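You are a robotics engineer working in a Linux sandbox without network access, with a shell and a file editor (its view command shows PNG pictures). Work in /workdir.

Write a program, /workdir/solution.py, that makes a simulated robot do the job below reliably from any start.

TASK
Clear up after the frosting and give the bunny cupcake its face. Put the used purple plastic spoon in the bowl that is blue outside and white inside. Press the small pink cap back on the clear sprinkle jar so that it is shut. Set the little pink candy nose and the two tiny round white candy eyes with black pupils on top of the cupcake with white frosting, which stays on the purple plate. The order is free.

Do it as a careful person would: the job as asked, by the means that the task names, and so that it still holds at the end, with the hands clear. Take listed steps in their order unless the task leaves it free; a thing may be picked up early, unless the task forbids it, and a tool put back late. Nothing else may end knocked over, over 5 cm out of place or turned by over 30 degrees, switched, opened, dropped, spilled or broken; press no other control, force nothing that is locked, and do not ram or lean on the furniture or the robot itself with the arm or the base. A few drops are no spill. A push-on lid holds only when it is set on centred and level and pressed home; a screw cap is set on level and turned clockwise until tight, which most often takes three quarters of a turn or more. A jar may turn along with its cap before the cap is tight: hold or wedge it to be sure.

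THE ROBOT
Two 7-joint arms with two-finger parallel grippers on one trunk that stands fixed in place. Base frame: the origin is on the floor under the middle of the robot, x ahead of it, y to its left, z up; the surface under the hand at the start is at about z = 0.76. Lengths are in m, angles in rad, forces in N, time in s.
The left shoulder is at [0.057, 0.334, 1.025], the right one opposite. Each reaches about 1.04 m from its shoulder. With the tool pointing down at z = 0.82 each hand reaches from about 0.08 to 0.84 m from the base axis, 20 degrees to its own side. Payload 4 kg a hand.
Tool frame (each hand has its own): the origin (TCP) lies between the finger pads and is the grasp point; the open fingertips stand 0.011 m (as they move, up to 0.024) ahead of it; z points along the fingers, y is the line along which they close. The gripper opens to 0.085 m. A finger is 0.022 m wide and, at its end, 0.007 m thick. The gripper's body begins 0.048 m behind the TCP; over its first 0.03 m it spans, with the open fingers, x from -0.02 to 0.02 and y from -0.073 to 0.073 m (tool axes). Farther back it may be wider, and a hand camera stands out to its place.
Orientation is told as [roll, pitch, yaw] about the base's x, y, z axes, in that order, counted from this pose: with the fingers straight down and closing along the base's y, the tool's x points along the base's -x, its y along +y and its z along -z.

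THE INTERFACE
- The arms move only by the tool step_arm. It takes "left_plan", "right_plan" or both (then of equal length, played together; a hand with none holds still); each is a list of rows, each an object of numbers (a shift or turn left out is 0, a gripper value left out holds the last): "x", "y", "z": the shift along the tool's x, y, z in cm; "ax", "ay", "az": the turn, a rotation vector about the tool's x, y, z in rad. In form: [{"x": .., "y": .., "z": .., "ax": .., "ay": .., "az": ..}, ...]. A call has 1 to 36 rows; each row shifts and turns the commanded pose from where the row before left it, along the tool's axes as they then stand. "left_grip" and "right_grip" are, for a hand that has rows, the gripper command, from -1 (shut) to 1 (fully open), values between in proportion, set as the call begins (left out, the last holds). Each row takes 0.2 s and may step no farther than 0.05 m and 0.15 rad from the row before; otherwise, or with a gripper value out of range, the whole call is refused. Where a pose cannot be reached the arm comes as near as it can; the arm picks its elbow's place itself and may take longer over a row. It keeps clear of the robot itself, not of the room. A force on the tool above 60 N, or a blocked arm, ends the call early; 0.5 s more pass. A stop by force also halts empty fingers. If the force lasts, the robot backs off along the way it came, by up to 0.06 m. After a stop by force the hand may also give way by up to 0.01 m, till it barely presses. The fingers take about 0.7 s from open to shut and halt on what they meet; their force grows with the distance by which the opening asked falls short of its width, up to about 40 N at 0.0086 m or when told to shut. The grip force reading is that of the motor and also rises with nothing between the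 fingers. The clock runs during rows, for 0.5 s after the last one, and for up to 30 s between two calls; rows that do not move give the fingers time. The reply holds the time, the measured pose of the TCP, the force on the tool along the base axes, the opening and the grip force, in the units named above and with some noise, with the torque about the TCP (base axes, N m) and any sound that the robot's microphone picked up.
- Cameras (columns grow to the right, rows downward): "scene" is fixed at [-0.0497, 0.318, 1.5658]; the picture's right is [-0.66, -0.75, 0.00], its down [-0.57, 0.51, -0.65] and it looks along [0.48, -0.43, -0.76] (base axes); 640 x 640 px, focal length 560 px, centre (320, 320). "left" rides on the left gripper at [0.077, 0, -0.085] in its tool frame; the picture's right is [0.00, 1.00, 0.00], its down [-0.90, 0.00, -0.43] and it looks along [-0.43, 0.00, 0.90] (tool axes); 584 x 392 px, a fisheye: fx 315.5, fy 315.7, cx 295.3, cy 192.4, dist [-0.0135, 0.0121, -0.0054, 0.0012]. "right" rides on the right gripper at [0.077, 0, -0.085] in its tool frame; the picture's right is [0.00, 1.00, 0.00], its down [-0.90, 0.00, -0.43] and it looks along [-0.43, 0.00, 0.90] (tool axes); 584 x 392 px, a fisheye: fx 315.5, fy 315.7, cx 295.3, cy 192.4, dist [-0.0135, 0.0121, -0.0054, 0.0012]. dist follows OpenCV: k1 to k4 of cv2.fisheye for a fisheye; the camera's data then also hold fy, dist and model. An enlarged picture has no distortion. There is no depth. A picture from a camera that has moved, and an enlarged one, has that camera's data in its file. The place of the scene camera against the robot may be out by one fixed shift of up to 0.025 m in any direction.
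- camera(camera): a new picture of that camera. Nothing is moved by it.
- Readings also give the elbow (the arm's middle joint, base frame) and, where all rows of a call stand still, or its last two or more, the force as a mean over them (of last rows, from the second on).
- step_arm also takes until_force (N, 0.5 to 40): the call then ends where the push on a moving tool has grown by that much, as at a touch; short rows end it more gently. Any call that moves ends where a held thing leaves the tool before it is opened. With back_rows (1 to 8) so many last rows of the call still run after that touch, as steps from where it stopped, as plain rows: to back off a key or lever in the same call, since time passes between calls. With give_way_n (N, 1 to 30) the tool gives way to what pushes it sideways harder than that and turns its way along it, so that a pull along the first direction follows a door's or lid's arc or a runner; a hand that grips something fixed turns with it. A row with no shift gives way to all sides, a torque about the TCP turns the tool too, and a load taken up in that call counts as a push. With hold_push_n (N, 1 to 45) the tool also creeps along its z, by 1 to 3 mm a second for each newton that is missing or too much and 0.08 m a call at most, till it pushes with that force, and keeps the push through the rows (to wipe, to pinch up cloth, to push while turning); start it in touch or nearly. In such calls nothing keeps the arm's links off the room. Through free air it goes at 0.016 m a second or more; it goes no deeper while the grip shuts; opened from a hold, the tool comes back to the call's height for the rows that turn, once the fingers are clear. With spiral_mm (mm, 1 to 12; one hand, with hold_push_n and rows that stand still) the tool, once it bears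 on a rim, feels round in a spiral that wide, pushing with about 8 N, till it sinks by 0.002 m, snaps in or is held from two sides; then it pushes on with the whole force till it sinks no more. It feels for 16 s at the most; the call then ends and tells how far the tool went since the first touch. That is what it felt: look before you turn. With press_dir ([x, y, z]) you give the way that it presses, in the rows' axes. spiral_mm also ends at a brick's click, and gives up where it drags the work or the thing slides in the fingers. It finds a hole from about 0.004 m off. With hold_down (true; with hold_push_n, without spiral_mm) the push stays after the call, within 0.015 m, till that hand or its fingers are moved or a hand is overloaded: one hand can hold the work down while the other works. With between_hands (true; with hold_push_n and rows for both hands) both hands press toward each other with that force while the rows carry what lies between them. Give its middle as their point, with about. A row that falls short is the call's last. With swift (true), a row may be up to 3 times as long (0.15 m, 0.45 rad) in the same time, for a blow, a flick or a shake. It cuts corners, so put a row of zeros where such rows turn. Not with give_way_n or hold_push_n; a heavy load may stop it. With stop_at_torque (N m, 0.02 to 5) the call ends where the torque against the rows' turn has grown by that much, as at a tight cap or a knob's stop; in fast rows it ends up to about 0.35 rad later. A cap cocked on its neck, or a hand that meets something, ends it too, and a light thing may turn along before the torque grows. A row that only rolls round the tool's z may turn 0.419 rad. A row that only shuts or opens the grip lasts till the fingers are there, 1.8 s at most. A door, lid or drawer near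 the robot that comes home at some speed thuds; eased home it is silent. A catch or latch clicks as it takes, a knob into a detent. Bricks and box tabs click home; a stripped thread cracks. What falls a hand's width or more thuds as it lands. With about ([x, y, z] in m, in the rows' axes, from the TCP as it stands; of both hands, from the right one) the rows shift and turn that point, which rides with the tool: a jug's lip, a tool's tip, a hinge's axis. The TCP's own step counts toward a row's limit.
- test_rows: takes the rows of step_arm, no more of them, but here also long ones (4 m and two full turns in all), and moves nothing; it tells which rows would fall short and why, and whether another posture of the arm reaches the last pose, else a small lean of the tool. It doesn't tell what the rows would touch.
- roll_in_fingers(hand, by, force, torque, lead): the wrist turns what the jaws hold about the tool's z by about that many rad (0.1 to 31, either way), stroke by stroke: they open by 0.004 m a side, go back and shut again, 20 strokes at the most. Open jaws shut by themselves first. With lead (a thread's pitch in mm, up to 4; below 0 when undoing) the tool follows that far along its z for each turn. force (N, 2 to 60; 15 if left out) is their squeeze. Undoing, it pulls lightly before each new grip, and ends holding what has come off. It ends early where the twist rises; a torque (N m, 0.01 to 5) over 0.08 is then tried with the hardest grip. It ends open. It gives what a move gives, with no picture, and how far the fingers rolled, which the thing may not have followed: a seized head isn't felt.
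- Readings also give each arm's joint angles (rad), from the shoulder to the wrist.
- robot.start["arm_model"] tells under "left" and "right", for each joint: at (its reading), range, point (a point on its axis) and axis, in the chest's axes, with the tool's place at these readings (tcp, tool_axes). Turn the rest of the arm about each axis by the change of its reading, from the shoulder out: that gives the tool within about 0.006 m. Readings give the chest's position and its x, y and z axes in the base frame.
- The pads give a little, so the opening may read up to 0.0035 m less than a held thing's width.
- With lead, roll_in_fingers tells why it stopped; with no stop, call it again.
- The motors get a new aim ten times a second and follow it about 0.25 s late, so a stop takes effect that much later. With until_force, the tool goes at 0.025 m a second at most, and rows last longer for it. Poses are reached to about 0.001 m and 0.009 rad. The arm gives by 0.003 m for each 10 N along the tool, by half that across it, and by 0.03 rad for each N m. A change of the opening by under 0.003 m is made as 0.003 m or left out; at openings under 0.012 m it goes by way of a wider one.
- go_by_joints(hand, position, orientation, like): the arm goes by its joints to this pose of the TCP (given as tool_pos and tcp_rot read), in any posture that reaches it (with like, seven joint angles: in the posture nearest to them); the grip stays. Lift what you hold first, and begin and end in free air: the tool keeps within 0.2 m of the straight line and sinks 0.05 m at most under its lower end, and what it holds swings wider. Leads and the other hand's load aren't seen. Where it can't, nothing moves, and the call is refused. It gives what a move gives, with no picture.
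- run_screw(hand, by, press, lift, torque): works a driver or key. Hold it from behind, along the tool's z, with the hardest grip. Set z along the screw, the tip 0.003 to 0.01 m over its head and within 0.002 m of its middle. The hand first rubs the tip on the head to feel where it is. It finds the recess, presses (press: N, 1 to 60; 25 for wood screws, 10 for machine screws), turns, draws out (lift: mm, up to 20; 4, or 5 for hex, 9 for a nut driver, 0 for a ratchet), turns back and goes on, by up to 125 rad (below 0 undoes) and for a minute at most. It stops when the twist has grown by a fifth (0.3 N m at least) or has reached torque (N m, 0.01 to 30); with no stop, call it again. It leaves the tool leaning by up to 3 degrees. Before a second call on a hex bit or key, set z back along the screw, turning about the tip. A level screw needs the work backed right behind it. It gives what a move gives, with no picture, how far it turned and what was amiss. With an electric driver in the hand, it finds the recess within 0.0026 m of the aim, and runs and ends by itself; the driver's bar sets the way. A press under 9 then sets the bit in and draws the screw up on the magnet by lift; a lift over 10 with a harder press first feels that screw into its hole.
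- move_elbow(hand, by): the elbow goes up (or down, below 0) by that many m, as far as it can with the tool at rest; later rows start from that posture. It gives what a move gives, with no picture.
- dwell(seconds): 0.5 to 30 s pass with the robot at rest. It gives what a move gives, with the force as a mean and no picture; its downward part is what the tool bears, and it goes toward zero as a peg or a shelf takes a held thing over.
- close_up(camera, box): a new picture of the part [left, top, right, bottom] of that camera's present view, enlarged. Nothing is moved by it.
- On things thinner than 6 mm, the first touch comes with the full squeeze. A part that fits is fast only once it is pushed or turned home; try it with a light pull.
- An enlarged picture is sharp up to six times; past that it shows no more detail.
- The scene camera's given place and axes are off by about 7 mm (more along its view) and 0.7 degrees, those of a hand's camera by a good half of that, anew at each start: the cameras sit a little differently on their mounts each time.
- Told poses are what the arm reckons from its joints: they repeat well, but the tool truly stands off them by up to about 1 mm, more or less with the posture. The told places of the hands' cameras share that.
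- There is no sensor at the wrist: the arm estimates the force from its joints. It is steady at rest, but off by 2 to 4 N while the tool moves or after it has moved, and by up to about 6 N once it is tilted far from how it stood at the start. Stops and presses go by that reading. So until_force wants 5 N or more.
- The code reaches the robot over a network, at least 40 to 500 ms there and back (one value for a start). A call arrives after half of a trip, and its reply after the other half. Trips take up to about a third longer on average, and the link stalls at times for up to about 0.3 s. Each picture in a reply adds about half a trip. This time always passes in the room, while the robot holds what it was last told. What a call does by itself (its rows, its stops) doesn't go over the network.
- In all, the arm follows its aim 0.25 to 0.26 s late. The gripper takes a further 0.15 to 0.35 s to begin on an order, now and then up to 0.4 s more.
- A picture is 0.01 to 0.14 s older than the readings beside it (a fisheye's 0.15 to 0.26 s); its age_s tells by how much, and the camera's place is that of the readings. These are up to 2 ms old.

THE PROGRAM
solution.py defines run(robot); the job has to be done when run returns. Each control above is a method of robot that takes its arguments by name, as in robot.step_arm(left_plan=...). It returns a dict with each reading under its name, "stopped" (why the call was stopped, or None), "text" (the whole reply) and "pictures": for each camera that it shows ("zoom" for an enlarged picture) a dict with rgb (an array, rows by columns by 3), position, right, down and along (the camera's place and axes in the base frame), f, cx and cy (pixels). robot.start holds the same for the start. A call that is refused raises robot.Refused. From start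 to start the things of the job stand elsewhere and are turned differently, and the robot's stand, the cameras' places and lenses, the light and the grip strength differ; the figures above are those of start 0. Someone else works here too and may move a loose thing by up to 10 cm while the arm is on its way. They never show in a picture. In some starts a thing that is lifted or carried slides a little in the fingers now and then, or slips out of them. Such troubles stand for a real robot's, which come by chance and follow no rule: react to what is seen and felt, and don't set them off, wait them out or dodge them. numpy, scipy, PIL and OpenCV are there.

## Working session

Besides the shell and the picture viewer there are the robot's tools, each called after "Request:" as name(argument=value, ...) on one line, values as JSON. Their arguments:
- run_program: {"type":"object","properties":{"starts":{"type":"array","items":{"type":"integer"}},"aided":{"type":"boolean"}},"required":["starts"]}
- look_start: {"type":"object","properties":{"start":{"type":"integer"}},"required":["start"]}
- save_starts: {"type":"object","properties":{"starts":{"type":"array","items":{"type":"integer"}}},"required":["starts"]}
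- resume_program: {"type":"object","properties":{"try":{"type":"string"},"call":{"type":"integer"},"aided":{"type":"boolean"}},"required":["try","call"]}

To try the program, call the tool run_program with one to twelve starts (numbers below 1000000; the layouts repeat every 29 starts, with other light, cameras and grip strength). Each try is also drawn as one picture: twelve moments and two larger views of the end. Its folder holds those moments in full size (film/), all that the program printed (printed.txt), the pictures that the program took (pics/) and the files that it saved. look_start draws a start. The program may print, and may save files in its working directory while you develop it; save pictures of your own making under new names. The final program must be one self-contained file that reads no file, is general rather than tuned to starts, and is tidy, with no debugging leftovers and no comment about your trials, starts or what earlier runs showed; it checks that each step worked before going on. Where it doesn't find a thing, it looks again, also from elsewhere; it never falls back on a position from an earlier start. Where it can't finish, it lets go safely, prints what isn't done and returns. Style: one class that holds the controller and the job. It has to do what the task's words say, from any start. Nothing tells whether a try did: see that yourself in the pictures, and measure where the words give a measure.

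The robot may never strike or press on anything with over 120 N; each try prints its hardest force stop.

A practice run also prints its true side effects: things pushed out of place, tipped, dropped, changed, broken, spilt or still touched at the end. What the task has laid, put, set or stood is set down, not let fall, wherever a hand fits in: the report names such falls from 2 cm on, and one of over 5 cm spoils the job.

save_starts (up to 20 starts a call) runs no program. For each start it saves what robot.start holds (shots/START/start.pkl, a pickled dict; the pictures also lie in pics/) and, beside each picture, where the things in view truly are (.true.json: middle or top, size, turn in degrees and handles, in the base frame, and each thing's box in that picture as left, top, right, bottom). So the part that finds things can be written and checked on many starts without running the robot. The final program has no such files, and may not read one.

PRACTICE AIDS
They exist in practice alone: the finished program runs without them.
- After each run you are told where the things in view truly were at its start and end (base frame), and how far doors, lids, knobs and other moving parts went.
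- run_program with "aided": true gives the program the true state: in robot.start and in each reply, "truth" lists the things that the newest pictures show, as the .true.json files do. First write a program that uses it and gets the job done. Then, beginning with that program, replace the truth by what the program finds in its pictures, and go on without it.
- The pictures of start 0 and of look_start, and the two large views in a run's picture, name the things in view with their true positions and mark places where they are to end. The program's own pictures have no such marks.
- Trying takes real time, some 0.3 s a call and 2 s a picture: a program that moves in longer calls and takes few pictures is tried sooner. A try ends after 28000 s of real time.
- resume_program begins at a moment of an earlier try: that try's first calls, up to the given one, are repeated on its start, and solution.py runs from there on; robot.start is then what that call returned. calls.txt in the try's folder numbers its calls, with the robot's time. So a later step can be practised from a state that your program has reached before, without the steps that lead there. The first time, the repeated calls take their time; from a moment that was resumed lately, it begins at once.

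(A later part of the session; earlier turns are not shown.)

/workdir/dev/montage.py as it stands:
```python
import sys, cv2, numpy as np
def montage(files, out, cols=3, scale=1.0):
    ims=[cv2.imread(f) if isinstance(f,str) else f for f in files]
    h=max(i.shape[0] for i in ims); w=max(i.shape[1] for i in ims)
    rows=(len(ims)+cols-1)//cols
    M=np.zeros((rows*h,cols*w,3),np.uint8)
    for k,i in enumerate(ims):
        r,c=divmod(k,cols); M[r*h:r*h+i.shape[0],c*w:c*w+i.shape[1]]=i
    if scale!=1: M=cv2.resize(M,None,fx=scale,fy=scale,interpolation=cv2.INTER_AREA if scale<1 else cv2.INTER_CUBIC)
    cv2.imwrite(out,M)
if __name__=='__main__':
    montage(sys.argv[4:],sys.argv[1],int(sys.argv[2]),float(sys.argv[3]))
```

```bash
cd /workdir && cat dev/aided1.py; cat solution.py | tail -60
```

```text
def tip(w): return float(np.interp(w,[0,0.021,0.04,0.054,0.07,0.085],[0.0239,0.0243,0.0228,0.0203,0.0165,0.0114]))
def things(s,name): return [t for t in s.rawtruth if t['name']==name]
def near(s,name,p): 
    c=things(s,name)
    return min(c,key=lambda t:np.linalg.norm(np.array(t['centre'][:2])-p[:2])) if c else None
def show(s,tag,*names):
    for n in names:
        for t in things(s,n): s.log('   TRUTH',tag,{k:v for k,v in t.items() if k not in('box','corners')})
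def down(s,h,z,f=5,step=0.001,tag='touch',**kw):
    p,_=s.pose(h); n=int(np.ceil((p[2]-z)/step))
    R=s.pose(h)[1]; d=R.T@np.array([0,0,-step*100])
    for i in range(0,n,36):
        rep=s.rec(tag,s.r.step_arm(**{h+'_plan':[dict(x=float(d[0]),y=float(d[1]),z=float(d[2]))]*min(36,n-i)},until_force=f,**kw),h)
        if rep['stopped']: return True
    return False
def up(s,h,dz,step=0.02,tag='up'):
    R=s.pose(h)[1]; n=int(np.ceil(abs(dz)/step)); d=R.T@np.array([0,0,dz/n*100])
    return s.rec(tag,s.r.step_arm(**{h+'_plan':[dict(x=float(d[0]),y=float(d[1]),z=float(d[2]))]*n}),h)
def run(robot):
    s=P(robot); q=np.pi/2
    s.multi({'left':((0.5,0.2,1.03),2*q,0),'right':((0.45,-0.35,1.03),2*q,0)})
    T=list(robot.start['truth'])
    s.look('left'); T+=s.rawtruth; s.look('right'); T+=s.rawtruth
    s.rawtruth=T
    cap=np.array(things(s,'jar cap')[0]['centre']); jar=np.array(things(s,'sprinkle jar')[0]['centre'])
    cake=np.array(things(s,'frosted cupcake')[0]['centre']); bowl=np.array(things(s,'cereal bowl')[0]['centre'])
    spoon=min(things(s,'plastic spoon'),key=lambda t:t['centre'][1])
    cand=[('candy nose',np.array(things(s,'candy nose')[0]['centre']))]
    for t in things(s,'candy eye'):
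        if all(np.linalg.norm(c-t['centre'])>0.005 for _,c in cand): cand.append(('candy eye',np.array(t['centre'])))
    h='left'
    Y=np.arctan2(*(jar-cap)[[1,0]])%np.pi
    if Y<0.7: Y+=np.pi
    if np.linalg.norm((jar-cap)[:2])<0.13: Y=np.arctan2(*(jar-cap)[[1,0]])%(2*np.pi)
    s.move(h,(cap[0],cap[1],0.92),Y,grip=0.068)
    s.look(h,'cap'); show(s,'pre','jar cap'); cap=np.array(things(s,'jar cap')[0]['centre'])
    s.fine(h,(cap[0],cap[1],0.76+tip(0.068)+0.008),Y)
    s.look(h,'cap')
    down(s,h,0.77); z0=s.pose(h)[0][2]
    up(s,h,tip(0.054)-tip(0.068)+0.001)
    s.grip(h,0.050,5); s.look(h,'cap held'); show(s,'held','jar cap')
    s.move(h,(cap[0],cap[1],0.92),Y); s.look(h,'cap lifted'); show(s,'lifted','jar cap')
    s.fine(h,(jar[0],jar[1],0.91),Y); s.look(h,'over jar'); s.look(h,'over jar',box=[175,130,415,370]); show(s,'over','jar cap','sprinkle jar')
    c=np.array(things(s,'jar cap')[0]['centre']); jar=np.array(things(s,'sprinkle jar')[0]['centre']); p=s.pose(h)[0]
    s.fine(h,(p[0]+jar[0]-c[0],p[1]+jar[1]-c[1],0.89),Y)
    down(s,h,0.865,f=6); s.look(h,'on jar'); show(s,'on','jar cap','sprinkle jar')
    down(s,h,0.865,f=25); s.look(h,'on jar'); show(s,'pressed','jar cap','sprinkle jar')
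    s.grip(h,0.068); up(s,h,0.03); s.grip(h,0.02,5);s.look(h,'on jar'); show(s,'let go','jar cap','sprinkle jar')
    down(s,h,0.88,f=6); down(s,h,0.86,f=40); up(s,h,0.03)
    s.look(h,'on jar');s.look(h,'on jar',box=[175,100,415,340]); show(s,'pressed 2','jar cap','sprinkle jar')
    s.move(h,(*s.pose(h)[0][:2],0.96))
    goals=[(0.022,0),(0.006,-0.016),(0.006,0.016)]
    for (name,c),g in zip(cand,goals):
        Y=2*q
        s.move(h,(c[0],c[1],0.93),Y,grip=0.024)
        s.look(h,name); t=near(s,name,c); c=np.array(t['centre']); s.log(t)
        if 'nose' in name: Y=2*q+((np.radians(t['yaw'])+q)%(2*q)-q)
        s.fine(h,(c[0],c[1],0.79),Y)
        down(s,h,0.775); s.look(h,name+' open',box=[235,180,355,300])
        s.grip(h,0.006,5); s.look(h,name+' shut',box=[235,180,355,300]); show(s,'held',name)
        s.move(h,(c[0],c[1],0.91),Y); s.look(h,name+' up',box=[235,180,355,300]); show(s,'up',name)
        s.move(h,(cake[0]+g[0],cake[1]+g[1],0.91),2*q)
        s.fine(h,(cake[0]+g[0],cake[1]+g[1],0.812+0.0243+0.002),2*q,step=0.02); s.look(h,name+' over',box=[195,140,395,340]); show(s,'over',name,'frosted cupcake')
        s.grip(h,0.016,5); show(s,'rel',name); up(s,h,0.05);  s.look(h,name+' after',box=[195,100,395,300]); show(s,'after',name,'frosted cupcake')
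        s.move(h,(*s.pose(h)[0][:2],0.93))
    s.move(h,(0.45,0.35,1.03))
    h='right'
    c=np.array(spoon['centre']); a=np.radians(spoon['yaw']); az=np.arctan2(c[1]+0.33,c[0]-0.06)
    Y=az+q+(a-az-q)%np.pi; head=np.cos(Y-a)
    s.move(h,(c[0],c[1],0.93),Y,grip=0.035); s.look(h,'spoon'); show(s,'pre','plastic spoon')
    s.fine(h,(c[0],c[1],0.79),Y); down(s,h,0.775); up(s,h,0.001); s.grip(h,0.003,5); s.look(h,'spoon'); show(s,'held','plastic spoon')
    s.move(h,(c[0],c[1],0.92),Y); s.look(h,'spoon'); show(s,'up','plastic spoon')
    d=np.array([np.cos(a),np.sin(a),0]); pitch=0.42*np.sign(head)
    R=rot([0,pitch,Y]); grasp=np.array([bowl[0],bowl[1],0.88])-0.018*d
    s.move(h,grasp-0.02*R[:,2],Y,pitch); s.look(h,'spoon'); show(s,'over','plastic spoon')
    s.move(h,grasp-0.02*R[:,2]-[0,0,0.045],Y,pitch)
    down(s,h,0.805,step=0.002); s.look(h,'spoon'); show(s,'down','plastic spoon','cereal bowl')
    s.grip(h,0.03,5); up(s,h,0.1); s.look(h,'spoon'); show(s,'after','plastic spoon','cereal bowl')
    s.save()
            extra=[l for l in rep['text'].split('\n') if not l.startswith(('left','right','chest','time_s','truth'))]
            s.log(s.n,tag,h,'t',rep['time_s'],'p',rep[h+'_tool_pos'],'r',rep[h+'_tcp_rot'],'F',rep[h+'_force'],'w',rep[h+'_width'],'g',rep[h+'_grasp_force'],extra,rep['stopped'] or '')
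        return rep
    def log(s,*a): print(*a,file=s.logf,flush=True)
    def heading(s,h):
        p,R=s.pose(h); fore=p-0.31*R[:,2]-np.array(s.last[h+'_elbow'])
        guess=np.arctan2(fore[1],fore[0])+np.pi+(-1 if h=='left' else 1)*s.last[h+'_joint angles'][6]
        yaw=np.arctan2(-R[0,1],R[1,1])
        return yaw+2*np.pi*np.round((guess-yaw)/(2*np.pi))
    def pose(s,h): return np.array(s.last[h+'_tool_pos']),rot(s.last[h+'_tcp_rot'])
    def rows(s,h,p,yaw,pitch,n=None,step=0.045):
        p0,Ra=s.pose(h)
        y0=s.heading(h)
        if yaw is None: yaw=y0
        tilt0=Rot.from_matrix(Ra@rot([0,0,y0]).T).as_rotvec()
        tilt1=Rot.from_matrix(rot([0,pitch,yaw])@rot([0,0,yaw]).T).as_rotvec()
        d=np.array(p)-p0
        need=int(max(1,np.ceil(np.linalg.norm(d)/step),np.ceil((abs(yaw-y0)+np.linalg.norm(tilt1-tilt0))/0.14)))
        if n is None: return need
        rows=[];R=Ra
        for i in range(1,n+1):
            a=i/n
            Rn=Rot.from_rotvec(tilt0*(1-a)+tilt1*a).as_matrix()@rot([0,0,y0+(yaw-y0)*a])
            t=R.T@d/n*100; rv=Rot.from_matrix(R.T@Rn).as_rotvec(); R=Rn
            rows.append({k:float(v) for k,v in zip(('x','y','z','ax','ay','az'),(*t,*rv))})
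        return rows
    def multi(s,goals,tag='multi',step=0.045,grip=None,still=0,**kw):
        n=max(s.rows(h,*g,step=step) for h,g in goals.items())
        plans={h:s.rows(h,*g,n=n)+[{'x':0}]*still for h,g in goals.items()}
        for i in range(0,n+still,36):
            a={h+'_plan':r[i:i+36] for h,r in plans.items()}
            if grip is not None:
                for h in goals: a[h+'_grip']=grip_of(grip)
            rep=s.rec(tag,s.r.step_arm(**a,**kw),list(goals)[0])
            if rep['stopped']: break
        return rep
    def move(s,h,p,yaw=None,pitch=0,tag='move',**kw):
        return s.multi({h:(p,yaw,pitch)},tag=tag,**kw)
    def fine(s,h,p,yaw=None,pitch=0,**kw):
        s.move(h,p,yaw,pitch,**kw)
        if np.linalg.norm(s.pose(h)[0]-p)>0.0005: s.move(h,p,yaw,pitch,tag='fine')
    def grip(s,h,w,n=4):
        return s.rec('grip %.4f'%w,s.r.step_arm(**{h+'_plan':[{'x':0}]*n,h+'_grip':grip_of(w)}),h)
    def look(s,h,tag='',box=None):
        rep=s.r.camera(camera=h) if box is None else s.r.close_up(camera=h,box=[int(b) for b in box])
        s.rec(tag,rep)
        v=dict(list(rep['pictures'].values())[0]); v['hand']=h; v['tag']=tag; v['truth']=rep.get('truth')
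        if h!='scene': v['tool']=s.pose(h); v['width']=s.last[h+'_width']
        s.views.append(v); return v
    def save(s): pickle.dump(s.views,open('views.pkl','wb'))
def run(robot):
    s=P(robot); q=np.pi/2
    L=[(0.52,0.40,1.03,3*q),(0.52,0.20,1.00,3*q),(0.58,0.18,1.03,2*q),(0.52,0.22,1.03,q),(0.52,0.0,1.00,q)]
    R=[(0.52,-0.02,1.00,3*q),(0.52,-0.28,1.03,3*q),(0.55,-0.32,1.03,2*q),(0.52,-0.20,1.00,q),(0.52,-0.48,1.03,q)]
    for l,r in zip(L,R):
        s.multi({'left':(l[:3],l[3],0),'right':(r[:3],r[3],0)},still=1)
        s.look('left','survey'); s.look('right','survey')
    s.multi({'left':((0.55,0.15,1.0),q,0),'right':((0.5,-0.3,1.0),q,0)},still=4,grip=0.018)
    for h in ('left','right'): s.look(h,'fingers',box=[235,190,355,310])
    s.save()
```

```bash
cd /workdir && ls runs/011_start31 runs/011_start31/pics | head -50 && cat > dev/showviews.py <<'E'
import sys,pickle,cv2,numpy as np
sys.path.insert(0,'/workdir/dev')
from montage import montage
V=pickle.load(open(sys.argv[1]+'/views.pkl','rb'))
idx=eval(sys.argv[2]) if len(sys.argv)>2 else range(len(V))
montage([V[i]['rgb'][...,::-1].copy() for i in idx],'/workdir/tmp/m1.png',int(sys.argv[3]) if len(sys.argv)>3 else 3,float(sys.argv[4]) if len(sys.argv)>4 else 1)
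E
python dev/showviews.py runs/011_start31 "range(12)" 3 1
```

```text
runs/011_start31:
calls.txt
film
film.png
log.txt
pics
printed.txt
solution.py
views.pkl

runs/011_start31/pics:
000_left.json
000_left.png
000_right.json
000_right.png
000_scene.json
000_scene.png
003_left.json
003_left.png
004_right.json
004_right.png
006_left.json
006_left.png
007_right.json
007_right.png
010_left.json
010_left.png
011_right.json
011_right.png
013_left.json
013_left.png
014_right.json
014_right.png
017_left.json
017_left.png
018_right.json
018_right.png
020_zoom.json
020_zoom.png
021_zoom.json
021_zoom.png
```

View /workdir/tmp/m1.png

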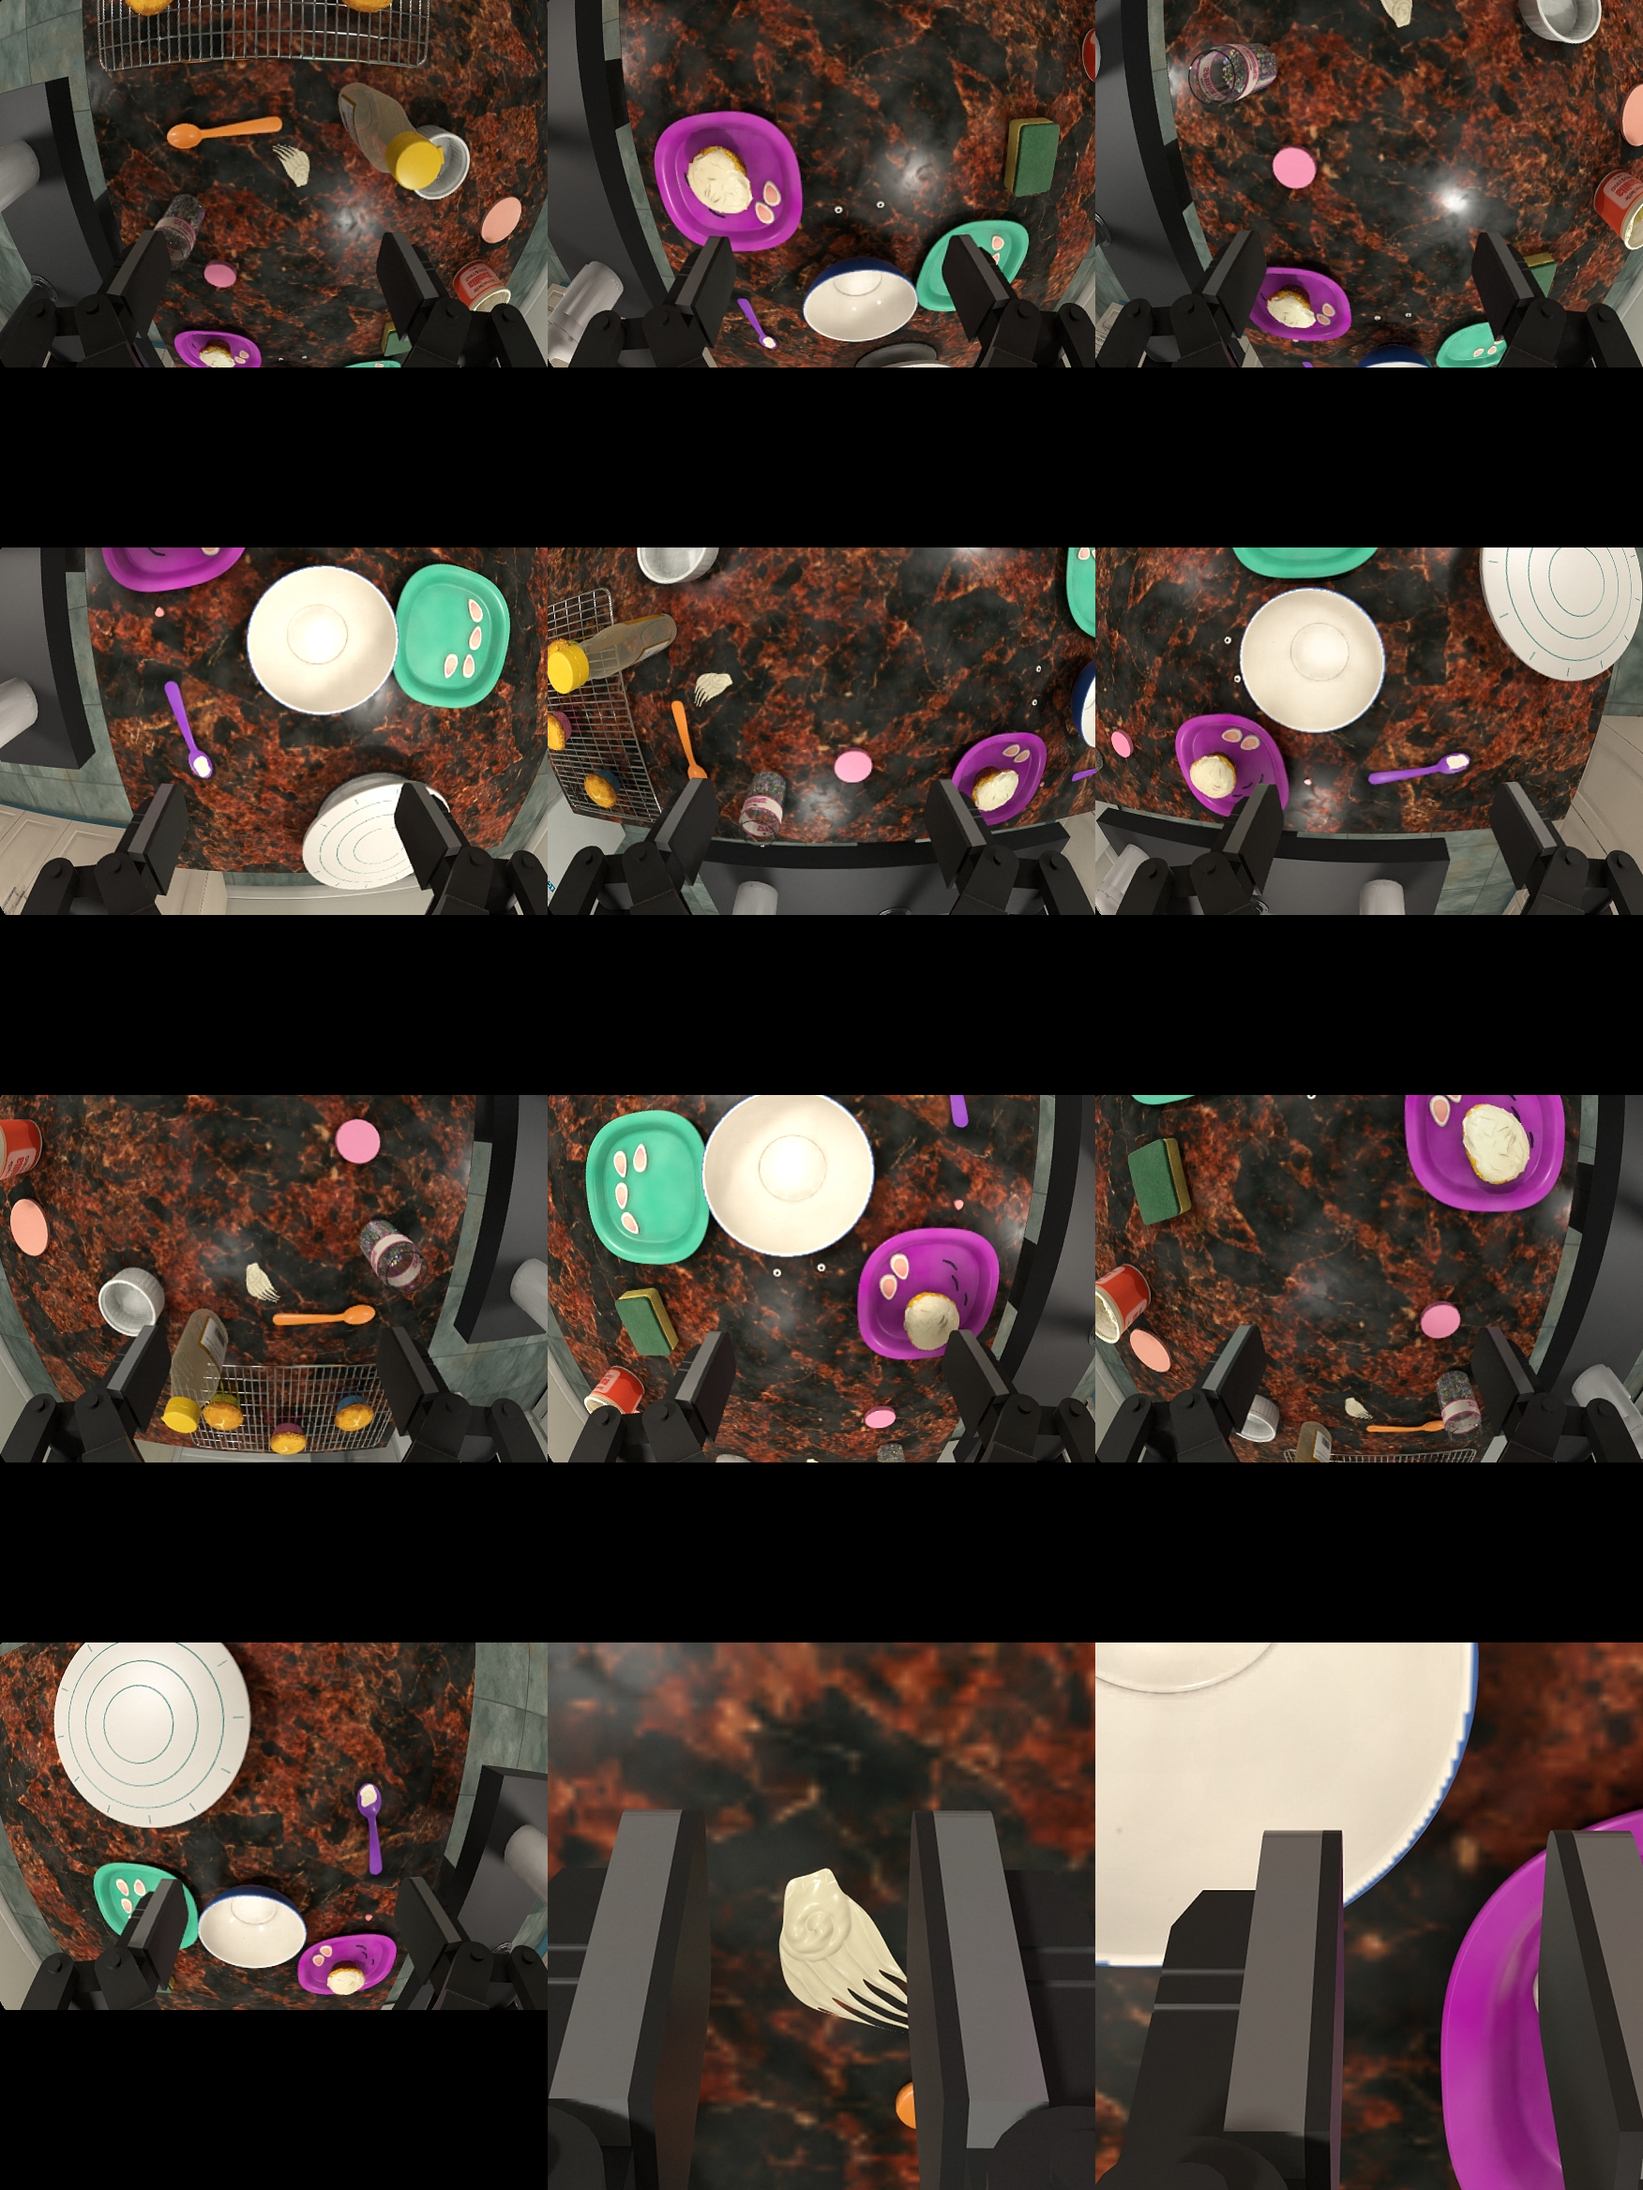

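```bash
cd /workdir && python - <<'E'
import pickle,numpy as np
V=pickle.load(open('runs/007_start29/views.pkl','rb'))
for i,v in enumerate(V): print(i,v['hand'],v['tag'],v['rgb'].shape,np.round(v['tool'][0],4),v['width'])
v=V[0]; print({k:v[k] for k in v if k not in('rgb','truth')})
for r in ['011_start31','011_start4','011_start34']:
  V=pickle.load(open('runs/%s/views.pkl'%r,'rb'))
  for v in V[:4]:
    p,R=v['tool']; print(r,v['hand'],np.round(R.T@(np.array(v['position'])-p),4),np.round(R.T@np.array(v['along']),4),np.round(R.T@np.array(v['right']),4),v['f'],v['cx'],v['cy'])
E
head -40 runs/007_start29/log.txt | cut -c1-230; ls runs/003_start0/pics
```

```text
0 left  (392, 584, 3) [0.5007 0.1997 1.0296] 0.085
1 right  (392, 584, 3) [ 0.4493 -0.3504  1.0291] 0.085
2 left cap (392, 584, 3) [0.3793 0.2396 0.9207] 0.0683
3 left cap (392, 584, 3) [0.38   0.2392 0.7858] 0.0683
4 left cap held (392, 584, 3) [0.3803 0.2398 0.7857] 0.0534
5 left cap lifted (392, 584, 3) [0.3795 0.2398 0.9201] 0.0534
6 left over jar (392, 584, 3) [0.3466 0.1721 0.9112] 0.0534
7 left over jar (584, 584, 3) [0.3466 0.1721 0.9112] 0.0534
8 left on jar (392, 584, 3) [0.3456 0.1702 0.889 ] 0.0534
9 left on jar (392, 584, 3) [0.3459 0.1702 0.8686] 0.0526
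10 left on jar (392, 584, 3) [0.3456 0.1703 0.8941] 0.0199
11 left on jar (392, 584, 3) [0.3452 0.1703 0.9202] 0.0199
12 left on jar (584, 584, 3) [0.3452 0.1703 0.9202] 0.0199
13 left candy nose (392, 584, 3) [0.5759 0.1665 0.9285] 0.0246
14 left candy nose open (584, 584, 3) [0.5756 0.1673 0.7848] 0.0242
15 left candy nose shut (584, 584, 3) [0.5757 0.1671 0.7851] 0.0117
16 left candy nose up (584, 584, 3) [0.5746 0.1669 0.9101] 0.0117
17 left candy nose over (584, 584, 3) [0.3774 0.0193 0.838 ] 0.0117
18 left candy nose after (584, 584, 3) [0.3775 0.0191 0.8886] 0.0156
19 left candy eye (392, 584, 3) [0.4745 0.2475 0.93  ] 0.0238
20 left candy eye open (584, 584, 3) [0.4739 0.2498 0.7846] 0.0238
21 left candy eye shut (584, 584, 3) [0.4745 0.2499 0.7858] 0.007
22 left candy eye up (584, 584, 3) [0.4741 0.2488 0.8695] 0.0059
23 left candy eye over (584, 584, 3) [0.3607 0.0035 0.8379] 0.0059
24 left candy eye after (584, 584, 3) [0.3613 0.0037 0.8884] 0.016
25 left candy eye (392, 584, 3) [0.5412 0.0549 0.9299] 0.0242
26 left candy eye open (584, 584, 3) [0.5404 0.0567 0.7848] 0.0242
27 left candy eye shut (584, 584, 3) [0.5423 0.0571 0.7892] 0.0059
28 left candy eye up (584, 584, 3) [0.5404 0.0559 0.9097] 0.0059
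29 left candy eye over (584, 584, 3) [0.3614 0.0349 0.8381] 0.0059
30 left candy eye after (584, 584, 3) [0.3613 0.0353 0.8886] 0.016
31 right spoon (392, 584, 3) [ 0.2939 -0.1811  0.9301] 0.0347
32 right spoon (392, 584, 3) [ 0.2958 -0.1807  0.7842] 0.0144
33 right spoon (392, 584, 3) [ 0.2951 -0.181   0.9207] 0.0144
34 right spoon (392, 584, 3) [ 0.5137 -0.159   0.8972] 0.0144
35 right spoon (392, 584, 3) [ 0.5136 -0.1586  0.8271] 0.0144
36 right spoon (392, 584, 3) [ 0.5144 -0.1581  0.9274] 0.03
{'position': array([0.5775, 0.2005, 1.1149]), 'right': array([-4.2e-03, -1.0e+00,  5.0e-04]), 'down': array([-0.9029,  0.0039,  0.4299]), 'along': array([-0.4299,  0.0014, -0.9028]), 'f': 315.5, 'cx': 295.3, 'cy': 192.4, 'fy': 315.7, 'dist': array([-0.0135,  0.0121, -0.0054,  0.0012]), 'model': 'fisheye', 'age_s': 0.167, 'hand': 'left', 'tag': '', 'tool': (array([0.5007, 0.1997, 1.0296]), array([[ 0.99998436, -0.00559262,  0.        ],
       [-0.00559262, -0.99998436,  0.        ],
       [ 0.        ,  0.        , -1.        ]])), 'width': 0.085}
011_start31 left [ 0.0778  0.0008 -0.0854] [-4.292e-01  3.000e-04  9.032e-01] [ 0.e+00  1.e+00 -4.e-04] 315.5 295.3 192.4
011_start31 right [ 0.0777 -0.0007 -0.086 ] [-0.4296  0.0012  0.9031] [ 1.6e-03  1.0e+00 -5.0e-04] 315.5 295.3 192.4
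011_start31 left [ 0.0782  0.0005 -0.0857] [-4.310e-01  9.000e-04  9.024e-01] [ 1.7e-03  1.0e+00 -3.0e-04] 315.5 295.3 192.4
011_start31 right [ 0.078  -0.0001 -0.0852] [-4.297e-01 -7.000e-04  9.030e-01] [4.e-04 1.e+00 1.e-03] 315.5 295.3 192.4
011_start4 left [ 0.0781 -0.0004 -0.0851] [-0.4319  0.0013  0.9019] [ 1.8e-03  1.0e+00 -5.0e-04] 315.5 295.3 192.4
011_start4 right [ 0.077  -0.001  -0.0852] [-0.431   0.0024  0.9024] [ 0.003   1.     -0.0013] 315.5 295.3 192.4
011_start4 left [ 0.0778 -0.0004 -0.0852] [-0.4318  0.0017  0.902 ] [ 2.6e-03  1.0e+00 -7.0e-04] 315.5 295.3 192.4
011_start4 right [ 0.0776 -0.0009 -0.0849] [-0.432   0.0021  0.9018] [ 0.0028  1.     -0.0011] 315.5 295.3 192.4
011_start34 left [ 0.0778  0.0008 -0.085 ] [-0.4318 -0.0018  0.902 ] [4.0e-04 1.0e+00 2.2e-03] 315.5 295.3 192.4
011_start34 right [ 0.0779 -0.0009 -0.0851] [-4.311e-01 -9.000e-04  9.023e-01] [3.0e-04 1.0e+00 1.1e-03] 315.5 295.3 192.4
011_start34 left [ 0.078   0.0005 -0.0851] [-0.4295 -0.0013  0.9031] [9.0e-04 1.0e+00 1.9e-03] 315.5 295.3 192.4
011_start34 right [ 0.0782 -0.0009 -0.0854] [-4.309e-01 -8.000e-04  9.024e-01] [0.e+00 1.e+00 9.e-04] 315.5 295.3 192.4
1 multi left t 5.2 p [0.5007, 0.1997, 1.0296] r [0.0, 0.0, 3.136] F [0.0, 0.5, -2.8] w 0.085 g 0.0 [] 
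4 move left t 8.1 p [0.3793, 0.2396, 0.9207] r [0.004, -0.004, -2.021] F [-0.1, 2.0, -1.8] w 0.0683 g 0.1 [] 
   TRUTH pre {'name': 'jar cap', 'centre': [0.38, 0.24, 0.765], 'size': [0.054, 0.054, 0.01], 'yaw': 90.0, 'tilt': 0, 'foot_top_z': [0.76, 0.77]}
6 move left t 10.0 p [0.3792, 0.241, 0.7843] r [-0.005, -0.002, -2.024] F [0.1, 1.5, -0.6] w 0.0683 g 0.2 [] 
7 fine left t 10.8 p [0.38, 0.2392, 0.7858] r [-0.003, 0.007, -2.033] F [0.5, 1.4, -1.1] w 0.0683 g 0.1 [] 
9 touch left t 13.3 p [0.3802, 0.2394, 0.7811] r [-0.003, 0.007, -2.033] F [0.2, 0.9, -0.4] w 0.0683 g 0.2 ["stopped in row 7 (left hand): the force on the tool changed by as much as was asked; the commanded pose now lies on the r
10 up left t 14.1 p [0.3804, 0.2398, 0.7858] r [-0.002, 0.007, -2.033] F [0.6, 0.6, -1.9] w 0.0683 g 0.2 [] 
11 grip 0.0500 left t 16.4 p [0.3803, 0.2398, 0.7857] r [-0.003, 0.007, -2.033] F [0.7, 0.5, -1.8] w 0.0534 g 17.1 [] 
   TRUTH held {'name': 'jar cap', 'centre': [0.38, 0.24, 0.765], 'size': [0.054, 0.054, 0.01], 'yaw': 90.0, 'tilt': 0, 'foot_top_z': [0.76, 0.771]}
13 move left t 17.9 p [0.3795, 0.2398, 0.9201] r [0.0, 0.005, -2.033] F [-0.7, 0.8, -2.4] w 0.0534 g 17.1 [] 
   TRUTH lifted {'name': 'jar cap', 'centre': [0.38, 0.24, 0.9], 'size': [0.054, 0.054, 0.01], 'yaw': 90.0, 'tilt': 0, 'foot_top_z': [0.894, 0.905]}
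15 move left t 19.3 p [0.3454, 0.1699, 0.9096] r [0.0, -0.002, -2.027] F [0.2, 1.0, -1.5] w 0.0534 g 17.0 [] 
16 fine left t 20.2 p [0.3466, 0.1721, 0.9112] r [0.005, -0.005, -2.025] F [-0.5, 0.3, -0.3] w 0.0534 g 17.2 [] 
   TRUTH over {'name': 'jar cap', 'centre': [0.347, 0.172, 0.891], 'size': [0.054, 0.054, 0.01], 'yaw': 90.0, 'tilt': 1, 'foot_top_z': [0.885, 0.896]}
   TRUTH over {'name': 'sprinkle jar', 'centre': [0.346, 0.171, 0.812], 'size': [0.052, 0.052, 0.104], 'yaw': -173.0, 'tilt': 0, 'foot_top_z': [0.76, 0.864]}
19 move left t 21.6 p [0.346, 0.1717, 0.8894] r [-0.003, -0.003, -2.035] F [-0.4, 0.6, -0.6] w 0.0534 g 16.7 [] 
20 fine left t 22.5 p [0.3452, 0.1706, 0.8899] r [-0.002, 0.005, -2.025] F [0.0, 0.7, -2.0] w 0.0534 g 17.5 [] 
21 touch left t 24.2 p [0.3456, 0.1702, 0.889] r [0.005, 0.006, -2.026] F [-0.2, 0.8, -1.8] w 0.0534 g 17.3 ["stopped in row 5 (left hand): the force on the tool changed by as much as was asked; the commanded pose now lies on the 
   TRUTH on {'name': 'jar cap', 'centre': [0.346, 0.17, 0.869], 'size': [0.054, 0.054, 0.01], 'yaw': 90.0, 'tilt': 2, 'foot_top_z': [0.862, 0.875]}
   TRUTH on {'name': 'sprinkle jar', 'centre': [0.346, 0.171, 0.812], 'size': [0.052, 0.052, 0.104], 'yaw': -173.0, 'tilt': 0, 'foot_top_z': [0.76, 0.864]}
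23 touch left t 30.1 p [0.3459, 0.1702, 0.8686] r [0.009, 0.006, -2.025] F [-1.2, 0.4, 9.6] w 0.0526 g 15.8 [] 
   TRUTH pressed {'name': 'jar cap', 'centre': [0.346, 0.171, 0.862], 'size': [0.054, 0.054, 0.01], 'yaw': 87.0, 'tilt': 0, 'foot_top_z': [0.857, 0.867]}
   TRUTH pressed {'name': 'sprinkle jar', 'centre': [0.346, 0.171, 0.812], 'size': [0.052, 0.052, 0.104], 'yaw': -174.0, 'tilt': 0, 'foot_top_z': [0.76, 0.864]}
25 grip 0.0680 left t 33.1 p [0.3459, 0.1704, 0.8685] r [0.007, 0.006, -2.025] F [0.0, 0.4, -1.3] w 0.0679 g 0.0 [] 
26 up left t 34.1 p [0.3456, 0.1704, 0.8944] r [0.002, 0.005, -2.023] F [-0.6, 1.5, -2.3] w 0.0679 g 0.1 [] 
27 grip 0.0200 left t 36.4 p [0.3456, 0.1703, 0.8941] r [0.002, 0.005, -2.024] F [-0.5, 1.3, -2.3] w 0.0199 g 0.0 [] 
   TRUTH let go {'name': 'jar cap', 'centre': [0.346, 0.171, 0.862], 'size': [0.054, 0.054, 0.01], 'yaw': 87.0, 'tilt': 0, 'foot_top_z': [0.857, 0.867]}
   TRUTH let go {'name': 'sprinkle jar', 'centre': [0.346, 0.171, 0.812], 'size': [0.052, 0.052, 0.104], 'yaw': -174.0, 'tilt': 0, 'foot_top_z': [0.76, 0.864]}
29 touch left t 38.5 p [0.345, 0.1705, 0.892] r [0.002, 0.005, -2.024] F [-0.6, 1.6, -0.9] w 0.0199 g 0.0 ["stopped in row 5 (left hand): the force on the tool changed by as much as was asked; the commanded pose now lies on the ro
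30 touch left t 42.9 p [0.3471, 0.1695, 0.8907] r [0.005, -0.003, -2.026] F [0.0, 1.2, 4.7] w 0.0199 g 0.0 ['heard: snap', "stopped in row 18 (left hand): the force on the tool changed by as much as was asked; the commanded pose n
31 up left t 43.9 p [0.3452, 0.1703, 0.9202] r [0.004, 0.006, -2.025] F [0.7, 0.3, -2.4] w 0.0199 g 0.1 [] 
   TRUTH pressed 2 {'name': 'jar cap', 'centre': [0.347, 0.171, 0.861], 'size': [0.054, 0.054, 0.01], 'yaw': 87.0, 'tilt': 0, 'foot_top_z': [0.856, 0.866]}
   TRUTH pressed 2 {'name': 'sprinkle jar', 'centre': [0.347, 0.171, 0.812], 'size': [0.052, 0.052, 0.104], 'yaw': -174.0, 'tilt': 0, 'foot_top_z': [0.76, 0.864]}
34 move left t 45.4 p [0.3455, 0.1707, 0.96] r [0.004, -0.003, -2.024] F [1.2, 1.5, -1.2] w 0.0203 g 0.0 [] 
35 move left t 48.1 p [0.5759, 0.1665, 0.9285] r [-0.005, -0.005, 3.14] F [0.3, 1.5, -0.9] w 0.0246 g 0.1 [] 
{'name': 'candy nose', 'centre': [0.575, 0.167, 0.762], 'size': [0.012, 0.012, 0.005], 'yaw': 112.0, 'tilt': 0, 'foot_top_z': [0.76, 0.765]}
37 move left t 50.9 p [0.574, 0.167, 0.7892] r [0.0, 0.002, 1.951] F [-0.2, 2.2, -1.6] w 0.0246 g 0.0 [] 
38 fine left t 51.8 p [0.5758, 0.1671, 0.791] r [0.0, 0.003, 1.962] F [-0.7, 1.9, -1.9] w 0.0246 g 0.1 [] 
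39 touch left t 54.3 p [0.5756, 0.1673, 0.7848] r [0.0, 0.002, 1.962] F [-1.5, 0.5, -0.2] w 0.0242 g 0.1 ["stopped in row 9 (left hand): the force on the tool changed by as much as was asked; the commanded pose now lies on the row
41 grip 0.0060 left t 56.6 p [0.5757, 0.1671, 0.7851] r [0.0, 0.002, 1.962] F [-1.2, 0.4, -0.7] w 0.0117 g 16.3 [] 
000_left.json
000_left.png
000_right.json
000_right.png
000_scene.json
000_scene.png
002_left.json
002_left.png
003_zoom.json
003_zoom.png
005_left.json
005_left.png
006_zoom.json
006_zoom.png
009_left.json
009_left.png
010_zoom.json
010_zoom.png
013_left.json
013_left.png
019_left.json
019_left.png
025_left.json
025_left.png
031_left.json
031_left.png
038_left.json
038_left.png
039_zoom.json
039_zoom.png
041_left.json
041_left.png
044_left.json
044_left.png
050_left.json
050_left.png
051_zoom.json
051_zoom.png
052_zoom.json
052_zoom.png
054_zoom.json
054_zoom.png
```

View /workdir/start0/pics/000_scene.png

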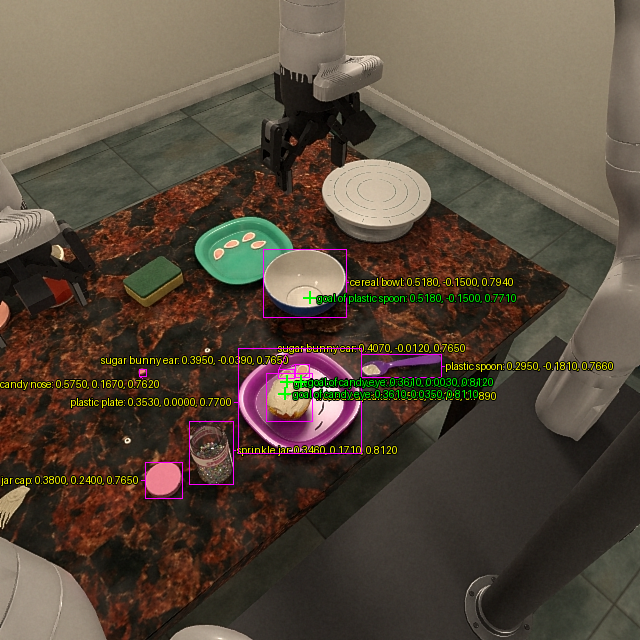

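```bash
cd /workdir && python dev/showviews.py runs/007_start29 "[2,4,6,7,8,12,14,15,17,18,20,22]" 4 0.8 && cp tmp/m1.png tmp/m2.png && python dev/montage.py tmp/m3.png 3 1 runs/003_start0/pics/{003,006,010,039,051,052}_zoom.png
```

```text
(no output)
```

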